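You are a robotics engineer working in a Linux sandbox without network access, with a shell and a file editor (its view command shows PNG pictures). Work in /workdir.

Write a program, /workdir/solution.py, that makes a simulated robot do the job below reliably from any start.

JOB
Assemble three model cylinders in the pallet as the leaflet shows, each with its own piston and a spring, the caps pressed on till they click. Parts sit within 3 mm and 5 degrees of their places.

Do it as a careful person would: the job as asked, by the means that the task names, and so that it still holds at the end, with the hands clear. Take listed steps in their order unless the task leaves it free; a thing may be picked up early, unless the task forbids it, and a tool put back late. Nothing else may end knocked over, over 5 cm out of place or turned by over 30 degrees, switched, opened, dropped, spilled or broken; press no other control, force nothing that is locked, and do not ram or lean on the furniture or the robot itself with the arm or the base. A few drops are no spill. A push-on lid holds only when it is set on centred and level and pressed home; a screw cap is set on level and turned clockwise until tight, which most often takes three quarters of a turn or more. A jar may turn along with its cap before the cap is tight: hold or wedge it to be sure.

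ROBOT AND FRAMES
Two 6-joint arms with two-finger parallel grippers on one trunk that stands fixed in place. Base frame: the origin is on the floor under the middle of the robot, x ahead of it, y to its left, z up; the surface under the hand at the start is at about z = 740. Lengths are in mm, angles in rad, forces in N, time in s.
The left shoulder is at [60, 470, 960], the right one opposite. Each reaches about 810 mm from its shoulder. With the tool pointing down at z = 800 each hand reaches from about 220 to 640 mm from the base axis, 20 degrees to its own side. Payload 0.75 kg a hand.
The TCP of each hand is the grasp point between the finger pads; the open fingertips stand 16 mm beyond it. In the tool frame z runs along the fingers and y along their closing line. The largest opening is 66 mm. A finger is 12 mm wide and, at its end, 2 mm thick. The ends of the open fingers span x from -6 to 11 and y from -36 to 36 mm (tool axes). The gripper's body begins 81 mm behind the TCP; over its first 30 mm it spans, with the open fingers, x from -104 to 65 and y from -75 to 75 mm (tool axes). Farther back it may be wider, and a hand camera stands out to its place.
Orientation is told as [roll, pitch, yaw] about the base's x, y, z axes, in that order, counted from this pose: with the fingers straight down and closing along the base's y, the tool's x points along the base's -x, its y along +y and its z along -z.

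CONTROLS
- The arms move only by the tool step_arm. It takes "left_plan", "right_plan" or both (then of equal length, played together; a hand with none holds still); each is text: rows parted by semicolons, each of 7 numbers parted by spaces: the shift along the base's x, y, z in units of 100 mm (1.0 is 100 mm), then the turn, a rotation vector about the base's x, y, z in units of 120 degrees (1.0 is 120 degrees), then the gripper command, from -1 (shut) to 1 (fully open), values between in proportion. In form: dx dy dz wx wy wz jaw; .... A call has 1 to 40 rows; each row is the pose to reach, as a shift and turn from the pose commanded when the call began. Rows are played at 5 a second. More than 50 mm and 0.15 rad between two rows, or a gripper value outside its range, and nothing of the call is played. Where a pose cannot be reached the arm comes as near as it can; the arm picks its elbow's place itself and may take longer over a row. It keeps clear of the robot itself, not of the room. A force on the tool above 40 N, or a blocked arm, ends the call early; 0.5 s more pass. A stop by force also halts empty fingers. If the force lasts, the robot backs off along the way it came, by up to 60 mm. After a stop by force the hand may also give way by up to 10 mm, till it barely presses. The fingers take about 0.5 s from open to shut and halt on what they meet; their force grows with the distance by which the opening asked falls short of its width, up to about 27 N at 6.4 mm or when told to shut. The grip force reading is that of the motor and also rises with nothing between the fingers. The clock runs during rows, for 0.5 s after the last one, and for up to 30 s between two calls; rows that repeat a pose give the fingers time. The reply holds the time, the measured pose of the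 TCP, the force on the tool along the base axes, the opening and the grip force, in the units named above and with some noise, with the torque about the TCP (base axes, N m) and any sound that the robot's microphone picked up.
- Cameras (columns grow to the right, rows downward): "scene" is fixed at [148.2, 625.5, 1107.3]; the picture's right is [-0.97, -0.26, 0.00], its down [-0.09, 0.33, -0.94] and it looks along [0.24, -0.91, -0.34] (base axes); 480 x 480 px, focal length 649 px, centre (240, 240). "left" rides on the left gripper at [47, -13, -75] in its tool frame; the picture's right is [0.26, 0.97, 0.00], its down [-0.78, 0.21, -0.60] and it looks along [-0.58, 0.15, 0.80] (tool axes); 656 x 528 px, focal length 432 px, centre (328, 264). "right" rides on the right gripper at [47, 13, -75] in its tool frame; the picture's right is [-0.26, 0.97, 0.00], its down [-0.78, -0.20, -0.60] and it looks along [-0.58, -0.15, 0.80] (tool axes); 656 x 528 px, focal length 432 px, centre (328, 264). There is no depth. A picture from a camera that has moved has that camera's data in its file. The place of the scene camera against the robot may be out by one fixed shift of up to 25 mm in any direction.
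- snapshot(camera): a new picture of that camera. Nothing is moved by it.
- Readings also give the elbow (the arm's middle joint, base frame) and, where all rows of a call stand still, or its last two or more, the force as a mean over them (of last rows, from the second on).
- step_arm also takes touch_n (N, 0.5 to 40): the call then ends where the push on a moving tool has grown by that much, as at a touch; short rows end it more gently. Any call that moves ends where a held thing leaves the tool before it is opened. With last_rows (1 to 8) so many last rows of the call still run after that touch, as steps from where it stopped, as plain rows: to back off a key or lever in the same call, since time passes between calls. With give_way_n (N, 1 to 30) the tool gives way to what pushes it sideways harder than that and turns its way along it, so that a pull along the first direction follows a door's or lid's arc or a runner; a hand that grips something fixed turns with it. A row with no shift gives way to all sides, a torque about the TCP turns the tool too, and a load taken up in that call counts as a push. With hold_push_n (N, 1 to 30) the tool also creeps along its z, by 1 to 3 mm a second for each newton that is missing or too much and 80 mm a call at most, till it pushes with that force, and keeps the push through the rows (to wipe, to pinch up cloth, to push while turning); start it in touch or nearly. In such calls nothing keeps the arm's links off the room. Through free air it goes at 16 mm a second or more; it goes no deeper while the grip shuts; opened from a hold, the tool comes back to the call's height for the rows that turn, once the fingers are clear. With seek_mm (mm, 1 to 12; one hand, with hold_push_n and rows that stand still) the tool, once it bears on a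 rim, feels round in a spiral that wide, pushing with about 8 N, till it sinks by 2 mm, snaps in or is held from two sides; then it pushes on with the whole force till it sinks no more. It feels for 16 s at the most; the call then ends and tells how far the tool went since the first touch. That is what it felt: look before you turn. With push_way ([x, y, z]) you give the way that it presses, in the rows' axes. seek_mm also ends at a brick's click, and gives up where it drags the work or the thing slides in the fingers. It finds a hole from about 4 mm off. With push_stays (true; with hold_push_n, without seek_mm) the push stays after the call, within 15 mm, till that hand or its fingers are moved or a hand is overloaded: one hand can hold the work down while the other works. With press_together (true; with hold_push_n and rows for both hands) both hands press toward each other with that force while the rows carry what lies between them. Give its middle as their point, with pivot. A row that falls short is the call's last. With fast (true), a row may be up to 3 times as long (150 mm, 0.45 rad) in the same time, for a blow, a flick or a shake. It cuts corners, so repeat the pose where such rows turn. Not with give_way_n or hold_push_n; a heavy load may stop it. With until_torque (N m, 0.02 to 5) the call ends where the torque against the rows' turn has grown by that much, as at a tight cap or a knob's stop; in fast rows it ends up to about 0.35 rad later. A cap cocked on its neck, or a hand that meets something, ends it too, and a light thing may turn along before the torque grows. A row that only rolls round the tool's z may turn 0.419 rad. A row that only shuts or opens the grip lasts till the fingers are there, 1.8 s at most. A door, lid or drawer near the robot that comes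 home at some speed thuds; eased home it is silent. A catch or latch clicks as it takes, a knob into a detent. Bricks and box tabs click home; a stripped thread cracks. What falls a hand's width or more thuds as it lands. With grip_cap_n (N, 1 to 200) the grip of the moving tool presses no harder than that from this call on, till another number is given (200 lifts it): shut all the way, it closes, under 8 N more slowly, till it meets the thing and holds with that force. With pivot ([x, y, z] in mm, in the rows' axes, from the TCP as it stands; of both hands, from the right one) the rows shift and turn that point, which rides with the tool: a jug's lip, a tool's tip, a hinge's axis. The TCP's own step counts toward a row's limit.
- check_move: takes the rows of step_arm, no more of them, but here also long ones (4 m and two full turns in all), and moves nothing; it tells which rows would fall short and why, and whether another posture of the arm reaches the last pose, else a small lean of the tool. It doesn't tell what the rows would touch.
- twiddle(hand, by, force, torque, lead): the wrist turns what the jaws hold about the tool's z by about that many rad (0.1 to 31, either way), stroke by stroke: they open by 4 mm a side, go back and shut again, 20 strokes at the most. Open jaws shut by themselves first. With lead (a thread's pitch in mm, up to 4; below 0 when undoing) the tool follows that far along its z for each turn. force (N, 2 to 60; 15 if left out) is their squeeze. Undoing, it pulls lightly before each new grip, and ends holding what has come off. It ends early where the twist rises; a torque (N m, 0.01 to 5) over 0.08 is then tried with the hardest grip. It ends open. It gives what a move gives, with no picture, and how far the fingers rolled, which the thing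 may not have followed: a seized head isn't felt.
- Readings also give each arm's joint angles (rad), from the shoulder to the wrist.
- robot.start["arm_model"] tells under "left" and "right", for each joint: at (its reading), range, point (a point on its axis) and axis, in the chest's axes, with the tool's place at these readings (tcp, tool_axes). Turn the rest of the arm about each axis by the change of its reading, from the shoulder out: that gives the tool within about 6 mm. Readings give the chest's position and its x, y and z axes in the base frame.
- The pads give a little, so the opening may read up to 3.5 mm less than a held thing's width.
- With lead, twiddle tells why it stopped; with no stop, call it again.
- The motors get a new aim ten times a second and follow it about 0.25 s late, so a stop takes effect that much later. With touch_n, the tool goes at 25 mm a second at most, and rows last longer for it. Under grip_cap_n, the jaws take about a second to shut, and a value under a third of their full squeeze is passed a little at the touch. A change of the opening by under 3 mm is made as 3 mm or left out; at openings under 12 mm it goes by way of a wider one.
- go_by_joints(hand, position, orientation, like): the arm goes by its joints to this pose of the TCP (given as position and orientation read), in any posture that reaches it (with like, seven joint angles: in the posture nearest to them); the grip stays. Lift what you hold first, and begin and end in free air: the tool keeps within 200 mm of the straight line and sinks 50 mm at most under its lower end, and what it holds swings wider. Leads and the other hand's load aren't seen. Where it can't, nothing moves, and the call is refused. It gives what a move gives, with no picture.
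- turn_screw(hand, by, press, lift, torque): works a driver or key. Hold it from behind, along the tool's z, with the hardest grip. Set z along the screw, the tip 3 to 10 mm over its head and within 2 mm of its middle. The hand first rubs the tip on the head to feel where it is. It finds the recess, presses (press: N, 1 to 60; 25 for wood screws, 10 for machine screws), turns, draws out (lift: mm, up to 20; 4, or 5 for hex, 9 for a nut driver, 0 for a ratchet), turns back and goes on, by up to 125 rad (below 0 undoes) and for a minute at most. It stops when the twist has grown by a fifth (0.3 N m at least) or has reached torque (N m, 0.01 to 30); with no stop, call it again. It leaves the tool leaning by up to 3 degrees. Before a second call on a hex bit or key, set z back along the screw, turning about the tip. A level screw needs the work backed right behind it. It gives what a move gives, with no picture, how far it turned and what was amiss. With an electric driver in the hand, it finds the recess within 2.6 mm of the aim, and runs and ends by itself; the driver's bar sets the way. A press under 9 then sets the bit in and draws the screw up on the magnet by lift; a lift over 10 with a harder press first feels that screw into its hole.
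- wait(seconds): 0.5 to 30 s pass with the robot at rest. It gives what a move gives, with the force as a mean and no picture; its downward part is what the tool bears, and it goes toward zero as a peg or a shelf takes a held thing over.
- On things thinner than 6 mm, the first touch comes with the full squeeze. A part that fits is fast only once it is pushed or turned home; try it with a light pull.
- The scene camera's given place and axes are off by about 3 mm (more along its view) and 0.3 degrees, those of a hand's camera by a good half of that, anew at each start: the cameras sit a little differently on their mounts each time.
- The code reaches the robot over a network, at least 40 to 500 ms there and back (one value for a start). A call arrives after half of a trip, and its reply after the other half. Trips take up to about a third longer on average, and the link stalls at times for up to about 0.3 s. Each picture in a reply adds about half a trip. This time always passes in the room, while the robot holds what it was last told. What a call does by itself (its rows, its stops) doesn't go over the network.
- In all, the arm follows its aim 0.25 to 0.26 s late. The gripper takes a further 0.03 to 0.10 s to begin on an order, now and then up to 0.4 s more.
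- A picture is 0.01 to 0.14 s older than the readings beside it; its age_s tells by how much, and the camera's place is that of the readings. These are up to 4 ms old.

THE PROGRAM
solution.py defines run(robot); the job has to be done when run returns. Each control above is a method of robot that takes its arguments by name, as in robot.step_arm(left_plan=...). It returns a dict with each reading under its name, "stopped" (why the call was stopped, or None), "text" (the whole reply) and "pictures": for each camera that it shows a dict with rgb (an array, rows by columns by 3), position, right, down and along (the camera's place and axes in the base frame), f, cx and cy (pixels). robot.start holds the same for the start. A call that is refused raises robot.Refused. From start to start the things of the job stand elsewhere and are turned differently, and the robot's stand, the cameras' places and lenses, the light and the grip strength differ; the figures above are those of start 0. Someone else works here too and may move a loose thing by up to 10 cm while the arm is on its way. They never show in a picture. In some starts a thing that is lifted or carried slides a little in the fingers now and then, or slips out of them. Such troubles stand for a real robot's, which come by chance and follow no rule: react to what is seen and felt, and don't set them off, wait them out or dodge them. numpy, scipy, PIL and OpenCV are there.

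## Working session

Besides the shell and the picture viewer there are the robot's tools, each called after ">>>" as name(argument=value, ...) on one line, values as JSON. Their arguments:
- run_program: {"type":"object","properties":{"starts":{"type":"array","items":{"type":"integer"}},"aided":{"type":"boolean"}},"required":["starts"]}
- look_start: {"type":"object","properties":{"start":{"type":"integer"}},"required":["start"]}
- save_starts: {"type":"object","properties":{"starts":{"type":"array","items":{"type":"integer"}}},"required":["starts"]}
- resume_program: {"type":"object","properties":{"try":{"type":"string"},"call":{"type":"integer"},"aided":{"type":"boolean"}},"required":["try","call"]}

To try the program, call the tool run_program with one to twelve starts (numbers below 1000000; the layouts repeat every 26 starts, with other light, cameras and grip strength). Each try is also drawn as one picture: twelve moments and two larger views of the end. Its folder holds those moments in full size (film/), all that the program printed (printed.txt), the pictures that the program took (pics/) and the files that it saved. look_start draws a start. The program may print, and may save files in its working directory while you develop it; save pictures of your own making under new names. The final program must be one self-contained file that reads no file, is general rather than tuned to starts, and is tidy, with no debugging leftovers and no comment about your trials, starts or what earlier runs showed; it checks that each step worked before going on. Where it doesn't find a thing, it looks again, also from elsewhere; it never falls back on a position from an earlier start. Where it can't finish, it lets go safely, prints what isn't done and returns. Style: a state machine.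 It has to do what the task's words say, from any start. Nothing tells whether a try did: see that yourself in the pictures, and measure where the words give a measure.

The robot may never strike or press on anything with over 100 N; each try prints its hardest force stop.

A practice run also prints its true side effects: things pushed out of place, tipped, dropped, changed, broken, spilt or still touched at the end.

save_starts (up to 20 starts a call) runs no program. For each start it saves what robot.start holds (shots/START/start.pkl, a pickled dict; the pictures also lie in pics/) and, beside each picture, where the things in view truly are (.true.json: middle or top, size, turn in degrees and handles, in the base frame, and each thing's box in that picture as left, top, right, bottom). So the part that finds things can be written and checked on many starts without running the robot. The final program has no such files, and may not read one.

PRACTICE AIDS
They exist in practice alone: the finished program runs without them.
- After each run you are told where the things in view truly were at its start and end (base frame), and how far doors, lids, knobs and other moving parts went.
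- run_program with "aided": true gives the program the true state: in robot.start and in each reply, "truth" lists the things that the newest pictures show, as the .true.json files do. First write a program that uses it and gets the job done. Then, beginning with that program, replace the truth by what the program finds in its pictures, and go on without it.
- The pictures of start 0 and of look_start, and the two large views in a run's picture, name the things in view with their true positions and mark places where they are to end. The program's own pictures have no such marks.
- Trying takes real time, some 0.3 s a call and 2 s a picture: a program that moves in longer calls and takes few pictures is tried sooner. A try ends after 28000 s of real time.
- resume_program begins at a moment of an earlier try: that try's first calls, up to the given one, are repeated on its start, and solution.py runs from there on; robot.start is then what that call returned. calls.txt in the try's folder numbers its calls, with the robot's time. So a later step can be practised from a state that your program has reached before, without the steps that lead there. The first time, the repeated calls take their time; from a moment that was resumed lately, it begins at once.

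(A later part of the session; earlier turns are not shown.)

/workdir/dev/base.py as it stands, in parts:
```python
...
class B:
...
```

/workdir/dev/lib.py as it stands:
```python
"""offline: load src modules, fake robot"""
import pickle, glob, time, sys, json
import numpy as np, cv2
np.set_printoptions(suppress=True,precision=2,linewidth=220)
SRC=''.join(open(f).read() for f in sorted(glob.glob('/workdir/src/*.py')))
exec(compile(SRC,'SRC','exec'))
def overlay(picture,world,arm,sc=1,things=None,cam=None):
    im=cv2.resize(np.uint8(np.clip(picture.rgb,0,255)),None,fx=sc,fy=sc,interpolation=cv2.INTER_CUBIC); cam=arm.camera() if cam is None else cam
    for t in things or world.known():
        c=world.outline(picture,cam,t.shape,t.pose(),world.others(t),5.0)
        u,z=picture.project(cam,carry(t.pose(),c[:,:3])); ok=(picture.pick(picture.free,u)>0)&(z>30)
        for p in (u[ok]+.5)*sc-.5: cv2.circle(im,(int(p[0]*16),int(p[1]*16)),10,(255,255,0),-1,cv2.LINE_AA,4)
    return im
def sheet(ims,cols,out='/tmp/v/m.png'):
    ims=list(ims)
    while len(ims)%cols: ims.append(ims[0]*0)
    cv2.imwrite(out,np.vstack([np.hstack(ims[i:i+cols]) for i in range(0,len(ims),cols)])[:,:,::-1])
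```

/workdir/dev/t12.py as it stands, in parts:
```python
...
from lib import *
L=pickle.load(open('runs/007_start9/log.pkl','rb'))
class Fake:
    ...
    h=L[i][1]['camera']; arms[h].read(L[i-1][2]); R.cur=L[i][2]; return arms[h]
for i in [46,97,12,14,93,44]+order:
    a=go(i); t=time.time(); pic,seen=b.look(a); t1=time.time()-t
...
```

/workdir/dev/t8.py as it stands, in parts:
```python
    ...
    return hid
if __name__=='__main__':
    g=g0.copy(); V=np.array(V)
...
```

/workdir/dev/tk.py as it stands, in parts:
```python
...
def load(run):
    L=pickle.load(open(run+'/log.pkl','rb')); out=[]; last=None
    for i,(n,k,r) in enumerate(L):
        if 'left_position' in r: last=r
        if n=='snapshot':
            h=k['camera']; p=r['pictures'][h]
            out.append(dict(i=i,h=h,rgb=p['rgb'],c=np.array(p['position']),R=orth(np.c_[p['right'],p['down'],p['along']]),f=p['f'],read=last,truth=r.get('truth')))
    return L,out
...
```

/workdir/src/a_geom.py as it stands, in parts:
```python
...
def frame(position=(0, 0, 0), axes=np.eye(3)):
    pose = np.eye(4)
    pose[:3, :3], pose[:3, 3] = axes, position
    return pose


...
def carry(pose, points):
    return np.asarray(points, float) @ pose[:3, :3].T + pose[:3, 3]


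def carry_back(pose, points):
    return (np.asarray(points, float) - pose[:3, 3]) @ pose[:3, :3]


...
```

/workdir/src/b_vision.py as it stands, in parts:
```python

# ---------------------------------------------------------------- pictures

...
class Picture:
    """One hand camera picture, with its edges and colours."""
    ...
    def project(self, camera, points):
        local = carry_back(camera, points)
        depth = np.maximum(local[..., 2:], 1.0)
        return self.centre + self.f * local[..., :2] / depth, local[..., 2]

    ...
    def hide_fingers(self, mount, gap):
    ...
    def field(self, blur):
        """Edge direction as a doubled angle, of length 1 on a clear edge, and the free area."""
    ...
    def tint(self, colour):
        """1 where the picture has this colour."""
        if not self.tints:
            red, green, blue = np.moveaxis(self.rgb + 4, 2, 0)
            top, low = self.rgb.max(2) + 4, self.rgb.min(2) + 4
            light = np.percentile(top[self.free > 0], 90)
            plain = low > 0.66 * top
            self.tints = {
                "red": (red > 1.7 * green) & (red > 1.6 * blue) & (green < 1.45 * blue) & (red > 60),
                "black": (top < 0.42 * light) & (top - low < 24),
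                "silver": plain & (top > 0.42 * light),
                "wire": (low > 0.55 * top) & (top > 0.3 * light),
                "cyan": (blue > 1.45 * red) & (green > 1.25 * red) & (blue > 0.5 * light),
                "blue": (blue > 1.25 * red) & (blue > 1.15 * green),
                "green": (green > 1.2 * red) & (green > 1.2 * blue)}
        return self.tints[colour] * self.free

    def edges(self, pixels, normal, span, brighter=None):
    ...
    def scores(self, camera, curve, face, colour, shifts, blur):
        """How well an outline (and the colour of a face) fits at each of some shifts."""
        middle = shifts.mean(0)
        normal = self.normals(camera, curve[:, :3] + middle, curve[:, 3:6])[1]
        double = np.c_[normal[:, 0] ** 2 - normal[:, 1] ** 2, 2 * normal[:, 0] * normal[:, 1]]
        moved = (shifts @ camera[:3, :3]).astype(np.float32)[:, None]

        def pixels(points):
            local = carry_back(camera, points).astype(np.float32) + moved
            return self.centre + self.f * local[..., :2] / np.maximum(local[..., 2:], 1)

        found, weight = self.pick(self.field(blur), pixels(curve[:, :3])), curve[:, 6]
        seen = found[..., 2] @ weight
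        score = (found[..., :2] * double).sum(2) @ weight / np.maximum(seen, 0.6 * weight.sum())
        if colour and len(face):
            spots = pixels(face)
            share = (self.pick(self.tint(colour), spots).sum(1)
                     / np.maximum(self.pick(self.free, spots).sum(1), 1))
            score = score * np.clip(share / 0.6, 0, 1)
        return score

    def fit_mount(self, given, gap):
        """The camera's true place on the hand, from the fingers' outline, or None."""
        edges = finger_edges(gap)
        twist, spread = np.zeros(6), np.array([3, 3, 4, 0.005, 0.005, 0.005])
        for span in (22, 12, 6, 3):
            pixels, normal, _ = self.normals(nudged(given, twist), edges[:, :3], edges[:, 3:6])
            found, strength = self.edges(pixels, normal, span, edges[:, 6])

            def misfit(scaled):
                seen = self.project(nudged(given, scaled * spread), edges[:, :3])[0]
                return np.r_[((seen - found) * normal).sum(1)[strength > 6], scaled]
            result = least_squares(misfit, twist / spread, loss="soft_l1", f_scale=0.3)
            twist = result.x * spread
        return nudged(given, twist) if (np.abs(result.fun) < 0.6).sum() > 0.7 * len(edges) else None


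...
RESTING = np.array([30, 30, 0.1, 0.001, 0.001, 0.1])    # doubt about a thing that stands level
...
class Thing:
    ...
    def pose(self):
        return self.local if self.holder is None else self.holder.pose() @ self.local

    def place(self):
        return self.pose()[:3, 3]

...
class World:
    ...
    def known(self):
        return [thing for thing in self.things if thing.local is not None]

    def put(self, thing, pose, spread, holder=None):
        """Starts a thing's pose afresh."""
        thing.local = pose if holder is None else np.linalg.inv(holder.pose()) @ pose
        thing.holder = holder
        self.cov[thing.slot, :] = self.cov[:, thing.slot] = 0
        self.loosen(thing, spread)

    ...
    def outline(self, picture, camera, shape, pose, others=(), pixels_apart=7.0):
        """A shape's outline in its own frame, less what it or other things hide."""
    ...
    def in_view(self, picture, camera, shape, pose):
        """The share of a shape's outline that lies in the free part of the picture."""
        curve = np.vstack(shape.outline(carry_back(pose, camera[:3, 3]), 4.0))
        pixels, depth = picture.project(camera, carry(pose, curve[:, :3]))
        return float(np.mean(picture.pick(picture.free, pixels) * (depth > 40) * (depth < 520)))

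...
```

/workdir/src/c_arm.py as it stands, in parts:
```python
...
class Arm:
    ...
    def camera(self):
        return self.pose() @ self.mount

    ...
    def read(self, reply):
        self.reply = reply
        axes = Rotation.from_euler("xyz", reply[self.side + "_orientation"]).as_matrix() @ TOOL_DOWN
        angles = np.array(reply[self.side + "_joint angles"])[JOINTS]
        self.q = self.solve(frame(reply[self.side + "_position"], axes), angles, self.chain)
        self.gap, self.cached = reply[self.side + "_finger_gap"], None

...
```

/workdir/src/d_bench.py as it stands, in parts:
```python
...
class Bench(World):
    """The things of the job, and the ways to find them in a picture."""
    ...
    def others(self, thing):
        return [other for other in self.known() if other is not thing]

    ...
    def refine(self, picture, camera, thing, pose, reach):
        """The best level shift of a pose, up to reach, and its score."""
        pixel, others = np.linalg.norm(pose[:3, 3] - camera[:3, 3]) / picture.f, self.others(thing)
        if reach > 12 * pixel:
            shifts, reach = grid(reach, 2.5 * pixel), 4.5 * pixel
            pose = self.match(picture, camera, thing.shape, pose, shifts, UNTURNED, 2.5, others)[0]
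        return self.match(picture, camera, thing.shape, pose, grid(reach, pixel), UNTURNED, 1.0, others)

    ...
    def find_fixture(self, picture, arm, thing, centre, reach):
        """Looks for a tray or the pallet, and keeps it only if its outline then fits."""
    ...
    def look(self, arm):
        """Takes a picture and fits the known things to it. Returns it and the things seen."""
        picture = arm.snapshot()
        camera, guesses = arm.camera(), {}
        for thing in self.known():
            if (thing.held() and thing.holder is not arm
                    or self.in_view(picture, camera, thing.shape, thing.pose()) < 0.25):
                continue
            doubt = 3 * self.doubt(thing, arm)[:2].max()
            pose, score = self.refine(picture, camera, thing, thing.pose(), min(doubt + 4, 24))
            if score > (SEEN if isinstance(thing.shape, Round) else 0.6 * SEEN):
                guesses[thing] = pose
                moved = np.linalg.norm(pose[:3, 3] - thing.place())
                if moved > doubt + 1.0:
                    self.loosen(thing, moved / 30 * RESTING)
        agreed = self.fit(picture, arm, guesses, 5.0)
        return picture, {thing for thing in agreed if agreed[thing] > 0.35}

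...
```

```bash
cd /workdir && sed -i 's/for i in \[46,97,12,14,93,44\]+order:/for i in [46,97,12,14]+order:/' dev/t12.py && python3 -m cProfile -s tottime dev/t12.py 2>&1 | cut -c1-170 | sed -n '14,125p'
```

```text
found piston of the silver cylinder [348.96 105.88 745.  ]
97 left True 0.1 20.9 0 [ 17.6   -3.72  -4.91 -61.78  -2.13  -1.5 ] [-0.    0.    0.04  0.75 -1.25  0.25] {}
found pallet [ 375.71 -144.54  740.  ]
12 right True 0.2 5.3 1 [  1.16   2.46  -1.13  -7.88  42.57 -25.23] [ 0.   -0.07 -0.05  0.37 -5.28 -0.5 ] {'red': np.float64(64.0), 'black': np.float64(0.0), 'silver': np
14 right True 0.3 0.3 2 [ 19.12   8.55 -16.14 -21.42  24.99 -33.37] [ 0.27 -1.52 -0.61  0.56 -1.74 -6.11] {'red': np.float64(64.0), 'black': np.float64(0.0), 'silver': np
2 right True 0.3 0.3 2 [ 18.82   7.01 -15.79 -19.62  25.43 -31.39] [-0.05 -0.35 -0.4   4.22 -0.62 -6.85] {'red': np.float64(64.0), 'black': np.float64(0.0), 'silver': np.
5 right True 0.3 0.3 4 [ 19.36   4.92 -15.88 -24.55  26.17 -25.32] [ 0.15 -0.59  0.04 -4.44  0.64 -5.1 ] {'red': np.float64(64.0), 'black': np.float64(0.0), 'silver': np.
7 right True 0.3 0.3 3 [ 19.56   5.56 -15.87 -24.74  26.   -25.3 ] [ 0.25 -0.51  0.04 -4.37  0.76 -4.34] {'red': np.float64(64.0), 'black': np.float64(0.0), 'silver': np.
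10 right True 0.2 0.2 1 [ 19.82   4.79 -15.73 -23.65  24.35 -26.07] [-0.03  0.76  0.41 -2.89 -5.37 -4.14] {'red': np.float64(64.0), 'black': np.float64(0.0), 'silver': np
12 right True 0.3 0.3 1 [ 20.86   5.16 -16.05 -23.87  25.06 -25.36] [-0.22  0.2  -0.13 -1.26 -4.71 -4.05] {'red': np.float64(64.0), 'black': np.float64(0.0), 'silver': np
14 right True 0.3 0.3 2 [ 22.77   5.71 -17.65 -24.64  25.49 -25.  ] [ 0.12 -0.58 -0.04 -1.01  0.28 -2.38] {'red': np.float64(64.0), 'black': np.float64(0.0), 'silver': np
17 right True 0.3 0.3 2 [ 24.17   5.33 -17.99 -26.18  26.96 -22.96] [ 0.47  0.32  0.14 -7.44  2.32 -4.43] {'red': np.float64(64.0), 'black': np.float64(0.0), 'silver': np
19 right True 0.4 0.4 6 [ -0.44   6.26 -18.87 -25.56  27.38 -22.07] [ 0.34  0.23 -0.02 -6.47  0.31 -4.33] {'red': np.float64(64.0), 'black': np.float64(0.0), 'silver': np
22 right True 0.3 0.3 5 [  1.86   6.62 -16.1  -26.43  27.77 -18.88] [ 0.97  0.01 -1.14 -0.39  0.66 -1.8 ] {'red': np.float64(64.0), 'black': np.float64(0.0), 'silver': np
24 right True 0.3 0.3 3 [  2.75   6.44 -15.45 -27.26  28.67 -17.22] [-0.01  0.31 -0.06 -5.05  3.07 -4.19] {'red': np.float64(64.0), 'black': np.float64(0.0), 'silver': np
26 right True 0.3 0.3 3 [  2.87   7.83 -14.07 -27.12  29.21 -16.27] [-0.09  0.57  0.3  -3.3   1.21 -2.71] {'red': np.float64(64.0), 'black': np.float64(0.0), 'silver': np
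29 right True 0.3 0.4 7 [  3.43   8.23 -13.72 -26.5   28.93 -16.61] [-0.19  0.15  0.66 -1.49  0.13 -3.31] {'red': np.float64(64.0), 'black': np.float64(0.0), 'silver': np
31 right True 0.2 0.2 1 [  3.32   6.97 -12.95 -26.16  28.88 -17.18] [ 0.19  0.42  0.48 -0.44  7.92 -1.73] {'red': np.float64(64.0), 'black': np.float64(0.0), 'silver': np
34 right True 0.3 0.3 5 [  3.66   7.15 -12.72 -26.22  28.91 -16.53] [-0.22  0.32  0.5  -0.88  5.56 -3.55] {'red': np.float64(64.0), 'black': np.float64(0.0), 'silver': np
36 right True 0.3 0.3 5 [  3.86   6.94 -12.71 -26.55  28.93 -16.55] [ 0.25  0.18  0.23 -1.5   3.47 -1.56] {'red': np.float64(64.0), 'black': np.float64(0.0), 'silver': np
38 right True 0.3 0.3 6 [  5.02   8.31 -13.12 -26.03  29.04 -16.26] [ 0.26  0.59  0.42 -0.93 -1.01  5.63] {'red': np.float64(64.0), 'black': np.float64(0.0), 'silver': np
41 right True 0.3 0.4 6 [  5.72  10.17 -12.81 -27.09  26.68 -14.95] [0.03 0.66 0.86 0.01 3.46 5.95] {'red': np.float64(64.0), 'black': np.float64(0.0), 'silver': np.float
43 right True 0.3 0.3 6 [  5.39  10.71 -11.74 -26.74  25.9  -14.6 ] [ 0.32  0.11 -0.08  1.17 -0.86  4.55] {'red': np.float64(64.0), 'black': np.float64(0.0), 'silver': np
46 right True 0.3 0.3 6 [  5.31  11.76 -11.56 -26.63  26.85 -12.92] [ 0.24  1.03 -0.28 -9.81  3.29 -4.51] {'red': np.float64(64.0), 'black': np.float64(0.0), 'silver': np
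48 right True 0.3 0.3 6 [  4.96  11.91 -12.71 -26.55  26.76 -13.86] [-0.25  0.58 -0.12 -0.75 -0.2   0.06] {'red': np.float64(64.0), 'black': np.float64(0.0), 'silver': np
50 right True 0.3 0.3 5 [  4.98  12.46 -12.17 -26.64  26.85 -12.9 ] [ 0.06  0.68 -0.78 -8.66  0.36 -3.53] {'red': np.float64(64.0), 'black': np.float64(0.0), 'silver': np
53 right True 0.3 0.3 7 [  5.12  11.23 -10.54 -26.32  27.09 -12.22] [ 0.85 -0.05 -0.9  -0.8   1.82 -3.2 ] {'red': np.float64(64.0), 'black': np.float64(0.0), 'silver': np
55 right True 0.4 0.4 7 [  4.44   9.89 -10.67 -26.1   26.81 -12.3 ] [ 0.24  0.78 -0.16 -4.88 -3.48 -3.01] {'red': np.float64(64.0), 'black': np.float64(0.0), 'silver': np
58 right True 0.3 0.3 6 [  4.5   10.73 -10.41 -26.18  26.13 -12.05] [ 0.26  0.2  -0.62 -2.23 -0.61 -1.04] {'red': np.float64(64.0), 'black': np.float64(0.0), 'silver': np
60 right True 0.3 0.3 6 [  4.35  10.91 -10.56 -26.11  26.14 -12.08] [ 0.04  0.38 -0.51 -3.49 -1.07 -1.65] {'red': np.float64(64.0), 'black': np.float64(0.0), 'silver': np
62 right True 0.3 0.3 6 [  5.48  10.77 -10.15 -26.14  26.58 -12.08] [0.16 0.31 0.2  0.64 3.84 3.29] {'red': np.float64(64.0), 'black': np.float64(0.0), 'silver': np.float
65 right True 0.3 0.3 6 [  5.5   10.15  -9.8  -26.05  26.61 -11.93] [-0.   -0.15  0.34  1.79  1.69 -2.13] {'red': np.float64(64.0), 'black': np.float64(0.0), 'silver': np
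67 right True 0.3 0.3 4 [  5.45  10.08  -9.86 -26.02  26.65 -12.  ] [-0.03  0.16  0.33 -1.21  1.75 -1.36] {'red': np.float64(64.0), 'black': np.float64(0.0), 'silver': np
70 right True 0.3 0.3 6 [  6.01   9.18  -9.47 -26.04  26.49 -12.18] [ 0.37  0.2   0.18 -0.42  2.69  1.04] {'red': np.float64(64.0), 'black': np.float64(0.0), 'silver': np
72 right True 0.3 0.3 4 [  6.03   8.17  -9.01 -25.86  26.5  -12.3 ] [ 0.13  0.68  0.34 -4.05  5.41 -1.38] {'red': np.float64(64.0), 'black': np.float64(0.0), 'silver': np
75 left True 0.3 0.5 5 [ 24.7   -4.82  11.2  -52.8  -26.59 -39.77] [ 0.05 -0.21 -0.13 -1.75 -2.31 -0.09] {'red': np.float64(64.0), 'black': np.float64(0.0), 'silver': np.
78 left True 0.3 0.6 6 [ 15.38 -10.4   -0.21 -54.44 -18.16 -51.94] [ 1.17 -0.83 -0.81  5.57  8.9  -0.45] {'red': np.float64(64.0), 'black': np.float64(0.0), 'silver': np.
80 left True 0.3 0.6 6 [ 15.63  -9.7   -1.3  -58.83 -18.32 -50.66] [ 0.77 -0.76 -0.42  3.31  7.26 -1.88] {'red': np.float64(64.0), 'black': np.float64(0.0), 'silver': np.
found piston of the black cylinder [340.82  49.89 745.  ]
83 left True 0.3 0.5 6 [ 15.61  -7.81  -1.24 -59.8  -16.96 -50.52] [ 0.62 -0.44  0.05  1.93  3.22 -2.42] {'red': np.float64(64.0), 'black': np.float64(0.0), 'silver': np.
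85 left True 0.4 0.4 9 [ 18.61  -4.6   -4.21 -61.77 -15.26 -47.23] [ 0.5  -0.02  0.2   2.91  3.34 -3.96] {'red': np.float64(64.0), 'black': np.float64(0.0), 'silver': np.
87 left True 0.3 0.3 6 [ 17.97  -4.46  -3.71 -60.18 -15.98 -47.95] [ 0.86 -0.19 -0.05  2.87  4.29 -1.64] {'red': np.float64(64.0), 'black': np.float64(0.0), 'silver': np.
90 left True 0.3 0.3 6 [ 18.05  -3.19  -3.4  -60.61 -16.62 -47.27] [ 0.65 -0.02  0.2   0.2   1.98 -0.67] {'red': np.float64(64.0), 'black': np.float64(0.0), 'silver': np.
92 left True 0.3 0.3 5 [ 18.51  -3.58  -3.41 -62.53 -14.25 -45.86] [ 0.5   0.12  0.34  4.48  7.67 -2.35] {'red': np.float64(64.0), 'black': np.float64(0.0), 'silver': np.
95 left True 0.3 0.3 6 [ 18.62  -2.11  -2.76 -62.03 -15.87 -45.46] [ 0.78 -0.09  0.01  1.62  3.4  -1.23] {'red': np.float64(64.0), 'black': np.float64(0.0), 'silver': np.
97 left True 0.3 0.3 6 [ 18.31  -1.73  -2.68 -61.74 -16.63 -45.9 ] [0.12 0.13 0.19 3.13 3.53 0.07] {'red': np.float64(64.0), 'black': np.float64(0.0), 'silver': np.float6
99 left True 0.4 0.4 10 [ 18.03  -0.38  -2.54 -62.1  -16.49 -47.39] [ 0.1  -0.36  0.47 -0.06  2.18 -1.26] {'red': np.float64(64.0), 'black': np.float64(0.0), 'silver': np
102 left True 0.4 0.4 8 [ 16.22  -1.01  -3.04 -62.14 -16.71 -49.55] [ 0.23 -1.09  0.01  1.41  1.92  0.81] {'red': np.float64(64.0), 'black': np.float64(0.0), 'silver': np
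104 left True 0.3 0.4 7 [ 15.86  -2.49  -2.9  -62.24 -17.3  -49.8 ] [ 0.3  -0.83 -0.27  0.52  1.01  2.49] {'red': np.float64(64.0), 'black': np.float64(0.0), 'silver': np
107 left True 0.4 0.4 8 [ 16.48  -2.48  -2.88 -62.19 -17.02 -49.77] [ 0.02 -0.85 -0.07  1.55  2.56 -0.64] {'red': np.float64(64.0), 'black': np.float64(0.0), 'silver': np
109 left True 0.4 0.4 8 [ 16.69  -0.95  -2.96 -62.16 -16.85 -49.93] [ 0.2  -0.49  0.37  1.38  1.34 -0.97] {'red': np.float64(64.0), 'black': np.float64(0.0), 'silver': np
111 left True 0.4 0.4 8 [ 16.75  -1.81  -0.23 -61.23 -18.69 -50.59] [ 0.19 -0.45 -0.14 -3.91 -2.55 -4.44] {'red': np.float64(64.0), 'black': np.float64(0.0), 'silver': np
114 left True 0.3 0.3 5 [ 16.1   -2.98   3.74 -61.11 -20.52 -51.06] [ 0.14 -0.55 -0.04 -1.59 -1.95 -3.67] {'red': np.float64(64.0), 'black': np.float64(0.0), 'silver': np
117 left True 0.3 0.3 3 [ 16.01  -3.02   4.11 -61.65 -19.71 -50.96] [ 0.11 -0.94 -0.34 -2.58 -6.21 -1.73] {'red': np.float64(64.0), 'black': np.float64(0.0), 'silver': np
119 left True 0.3 0.3 6 [ 15.87  -3.19   4.54 -61.37 -20.26 -51.33] [ 0.17 -0.51 -0.31 -1.78 -3.17 -3.15] {'red': np.float64(64.0), 'black': np.float64(0.0), 'silver': np
121 left True 0.3 0.4 8 [ 15.43  -1.44   3.5  -61.21 -20.14 -51.87] [ 0.09 -0.78  0.04  1.57 -0.1   0.52] {'red': np.float64(64.0), 'black': np.float64(0.0), 'silver': np
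124 left True 0.4 0.4 10 [ 15.56  -1.57   3.77 -60.85 -20.81 -52.16] [ 0.08 -0.25 -0.19 -1.21 -1.19 -2.52] {'red': np.float64(64.0), 'black': np.float64(0.0), 'silver': n
126 left True 0.4 0.4 6 [ 15.31  -3.28   4.84 -60.86 -20.68 -52.38] [ 0.35 -0.81 -0.33  0.09 -0.24 -0.82] {'red': np.float64(64.0), 'black': np.float64(0.0), 'silver': np
129 left True 0.4 0.4 12 [ 15.46  -3.14   4.66 -60.73 -21.06 -52.65] [ 0.25 -0.16 -0.6  -1.89  0.51 -2.95] {'red': np.float64(64.0), 'black': np.float64(0.0), 'silver': n
131 left True 0.4 0.4 7 [ 15.27  -2.9    3.76 -60.92 -20.81 -52.99] [-0.02 -0.7  -0.16  0.78  1.28  0.24] {'red': np.float64(64.0), 'black': np.float64(0.0), 'silver': np
133 left True 0.4 0.4 7 [ 16.12  -4.31   6.43 -60.28 -22.2  -52.19] [-0.35 -0.64 -0.03 -3.34 -2.86 -2.43] {'red': np.float64(64.0), 'black': np.float64(0.0), 'silver': np
136 left True 0.3 0.3 5 [ 16.13  -4.58   6.7  -60.57 -21.85 -52.4 ] [-0.22 -0.69 -0.09 -2.35 -7.93 -3.48] {'red': np.float64(64.0), 'black': np.float64(0.0), 'silver': np
138 left True 0.2 0.2 1 [ 15.84  -5.91   7.95 -60.41 -22.56 -52.66] [ 0.38 -0.69 -0.16 -3.5   0.95 -2.7 ] {'red': np.float64(64.0), 'black': np.float64(0.0), 'silver': np
141 left True 0.3 0.3 2 [ 16.21  -4.39   6.5  -60.73 -21.93 -52.34] [-0.32 -0.17  0.47 -2.24 -0.79 -0.78] {'red': np.float64(64.0), 'black': np.float64(0.0), 'silver': np
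143 left True 0.3 0.3 2 [ 16.19  -3.86   6.26 -61.05 -21.35 -52.33] [-0.24 -0.62 -0.35 -1.76 -5.4  -0.97] {'red': np.float64(64.0), 'black': np.float64(0.0), 'silver': np
blue tray [373.95 108.63 739.68]
green tray [ 372.01 -381.11  739.88]
pallet [ 378.5  -139.18  740.18]
red body [406.08  51.47 745.1 ]
piston of the red cylinder [338.31 161.98 745.01]
spring of the red cylinder [ 337.29 -375.09  745.11]
cap of the red cylinder [ 404.26 -382.89  755.1 ]
black body [406.23 162.17 745.01]
piston of the black cylinder [338.66  51.   745.08]
spring of the black cylinder [ 337.33 -435.38  744.98]
cap of the black cylinder [ 404.18 -437.91  755.05]
silver body [406.2  106.42 745.06]
piston of the silver cylinder [338.59 106.27 745.03]
spring of the silver cylinder [ 423.55 -306.98  744.72]
cap of the silver cylinder [ 404.6  -328.96  755.02]
         7168107 function calls (7150961 primitive calls) in 76.610 seconds

   Ordered by: internal time

   ncalls  tottime  percall  cumtime  percall filename:lineno(function)
     4699   16.497    0.004   16.577    0.004 SRC:375(pixels)
     9740   13.931    0.001   20.703    0.002 SRC:314(pick)
   160127   12.342    0.000   12.342    0.000 {method 'reduce' of 'numpy.ufunc' objects}
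    37308    5.834    0.000    5.834    0.000 _methods.py:98(_clip)
     2418    5.391    0.002   58.258    0.024 SRC:368(scores)
    65067    1.678    0.000    2.316    0.000 _index_tricks_impl.py:344(__getitem__)
    32507    1.382    0.000    1.382    0.000 {Rodrigues}
     2281    1.356    0.001    3.584    0.002 SRC:329(tint)
    61556    1.085    0.000    1.085    0.000 {method 'astype' of 'numpy.ndarray' objects}
       78    1.070    0.014    8.443    0.108 SRC:542(fit)
     2349    0.973    0.000    5.239    0.002 SRC:509(outline)
      311    0.814    0.003    0.814    0.003 {GaussianBlur}
     2418    0.763    0.000    5.165    0.002 SRC:318(field)
    71178    0.520    0.000    1.601    0.000 _linalg.py:2623(norm)
        1    0.421    0.421    0.421    0.421 {built-in method _pickle.load}
    16283    0.419    0.000    0.427    0.000 SRC:41(carry)
      239    0.419    0.002    0.419    0.002 {method 'partition' of 'numpy.ndarray' objects}
     1696    0.414    0.000    0.469    0.000 _linalg.py:382(solve)
    17666    0.407    0.000    1.368    0.000 numeric.py:1556(cross)
      248    0.397    0.002    0.401    0.002 _shape_base_impl.py:676(dstack)
     2138    0.371    0.000    0.776    0.000 SRC:346(edges)
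   112084    0.353    0.000    0.537    0.000 numeric.py:1420(normalize_axis_tuple)
    33885    0.327    0.000    0.343    0.000 SRC:45(carry_back)
    12670    0.290    0.000    1.400    0.000 SRC:101(line)
    21135    0.278    0.000    0.416    0.000 SRC:292(project)
     9173    0.277    0.000    1.442    0.000 SRC:297(normals)
      248    0.274    0.001    0.274    0.001 {Sobel}
```

```bash
cd /workdir && python3 - <<'E'
s=open('/workdir/src/b_vision.py').read()
old=s[s.index("        moved = (shifts @ camera[:3, :3])"):s.index("    def fit_mount")]
new='''        moved = np.float32(shifts @ camera[:3, :3]).T[:, :, None]

        def under(image, points):
            x, y, z = np.float32(carry_back(camera, points)).T[:, None] + moved
            zoom = np.float32(self.f) / np.maximum(z, 1)
            return cv2.remap(image, x * zoom + np.float32(self.centre[0]),
                             y * zoom + np.float32(self.centre[1]), cv2.INTER_NEAREST)

        weight = curve[:, 6]
        found = under(self.field(blur), curve[:, :3]).reshape(len(shifts), -1)
        fitting = found @ np.float32(np.c_[double * weight[:, None], 0 * weight].ravel())
        score = fitting / np.maximum(found[:, 2::3] @ np.float32(weight), 0.6 * weight.sum())
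        if colour and len(face):
            share = under(self.tint(colour), face).sum(1) / np.maximum(under(self.free, face).sum(1), 1)
            score = score * np.clip(share / 0.6, 0, 1)
        return score

'''
s=s.replace(old,new)
s=s.replace('''                "green": (green > 1.2 * red) & (green > 1.2 * blue)}
        return self.tints[colour] * self.free''','''                "green": (green > 1.2 * red) & (green > 1.2 * blue)}
            self.tints = {name: mask * self.free for name, mask in self.tints.items()}
        return self.tints[colour]''')
open('/workdir/src/b_vision.py','w').write(s)
E
cat > dev/t13.py <<'E'
# dataset: run 007 with true layout -> camera poses
import sys; sys.path.insert(0,'dev')
from lib import *
L=pickle.load(open('runs/007_start9/log.pkl','rb'))
class Fake:
    start=L[0][2]
    def snapshot(s,camera): return s.cur
R=Fake(); b=Bench(); arms={s:Arm(s,R,b) for s in SIDES}
order=[i for i,(n,k,r) in enumerate(L) if n=='snapshot']
def go(i):
    h=L[i][1]['camera']; arms[h].read(L[i-1][2]); R.cur=L[i][2]; return arms[h]
for i,t,c in((46,b.trays['green'],(400,-300)),(97,b.trays['blue'],(400,150)),(12,b.pallet,(400,-100))):
    a=go(i); pic,seen=b.look(a); t0=time.time(); print(b.find_fixture(pic,a,t,np.array(c),200),time.time()-t0)
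P={b.bodies[0]:(405,50,745),b.bodies[1]:(405,160,745),b.bodies[2]:(405,105,745),b.pistons[0]:(338,160,745),b.pistons[1]:(338,50,745),b.pistons[2]:(338,105,745)}
for k in range(3): P[b.caps[k]]=(405,-330-55*k,755)
for rep in range(2):
    out=[]
    for i in order:
        a=go(i); pic,seen=b.look(a); out.append((i,a.side,a.camera(),a.mount,a.gap,[t.name for t in seen]))
    if rep==0:
        for t,p in P.items():
            tr=b.trays['green' if 'cap' in t.name else 'blue']; y0=-385 if 'cap' in t.name else 105
            b.put(t,tr.pose()@frame(np.array(p)-[373,y0,740]),RESTING/10*[1,1,10,10,10,10])
for k in range(3): b.put(b.springs[k],b.trays['green'].pose()@frame([-35,55-55*k,5]),RESTING)
pickle.dump((out,{t.name:t.pose() for t in b.known()}),open('/tmp/ds7.pkl','wb'))
for t in b.known(): print(t.name,t.place())
E
python3 dev/t13.py
cat > dev/t14.py <<'E'
import sys; sys.path.insert(0,'dev')
from lib import *
L=pickle.load(open('runs/007_start9/log.pkl','rb')); out,poses=pickle.load(open('/tmp/ds7.pkl','rb'))
b=Bench()
for t in b.things: b.put(t,poses[t.name],RESTING)
def crops(kind,n,half=16,px=260):
    c=[]
    for i,h,cam,mount,gap,seen in out:
        pic=Picture(L[i][2]['pictures'][h]); pic.hide_fingers(mount,gap)
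        for t in b.things:
            if kind in t.name and b.in_view(pic,cam,t.shape,t.pose())>0.97: c.append((np.linalg.norm(cam[:3,3]-t.place()),i,pic,cam,t))
    c.sort(key=lambda x:x[0]); A=[];B=[]
    for d,i,pic,cam,t in c[:n*2:2]:
        u=pic.project(cam,t.place()+UP*t.shape.height/2)[0]; k=px/(2*half*pic.f/d); M=np.array([[k,0,px/2-k*u[0]],[0,k,px/2-k*u[1]]])
        im=cv2.warpAffine(L[i][2]['pictures'][out[[o[0] for o in out].index(i)][1]]['rgb'],M,(px,px),flags=cv2.INTER_CUBIC); A.append(im.copy())
        cv=b.outline(pic,cam,t.shape,t.pose(),b.others(t),3.0)
        for p in pic.project(cam,carry(t.pose(),cv[:,:3]))[0]@M[:,:2].T+M[:,2]: cv2.circle(im,(int(p[0]*16),int(p[1]*16)),16,(255,255,0),-1,cv2.LINE_AA,4)
        cv2.putText(im,'%d d%d s%.2f'%(i,d,b.refine(pic,cam,t,t.pose(),1.5)[1]),(3,14),0,.45,(255,0,255)); B.append(im)
    return A+B
if __name__=='__main__':
    sheet(sum([crops(k,5,float(sys.argv[1])) for k in sys.argv[2:]],[]),5)
E
python3 dev/t14.py 17 spring "piston of the black"
```

```text
True 6.951637029647827
True 5.991483211517334
True 1.56463623046875
blue tray [374.72 104.16 739.48]
green tray [ 371.24 -385.54  739.83]
pallet [ 378.22 -140.17  740.27]
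red body [406.49  50.07 745.05]
piston of the red cylinder [339.43 161.09 745.04]
spring of the red cylinder [ 336.51 -330.37  744.86]
cap of the red cylinder [ 404.02 -330.49  754.85]
black body [407.01 160.94 744.8 ]
piston of the black cylinder [339.05  49.96 744.95]
spring of the black cylinder [ 336.25 -385.37  744.9 ]
cap of the black cylinder [ 403.61 -385.41  754.91]
silver body [406.69 105.59 744.98]
piston of the silver cylinder [339.36 105.46 744.87]
spring of the silver cylinder [ 335.99 -440.37  744.93]
cap of the silver cylinder [ 403.19 -440.26  754.92]
```

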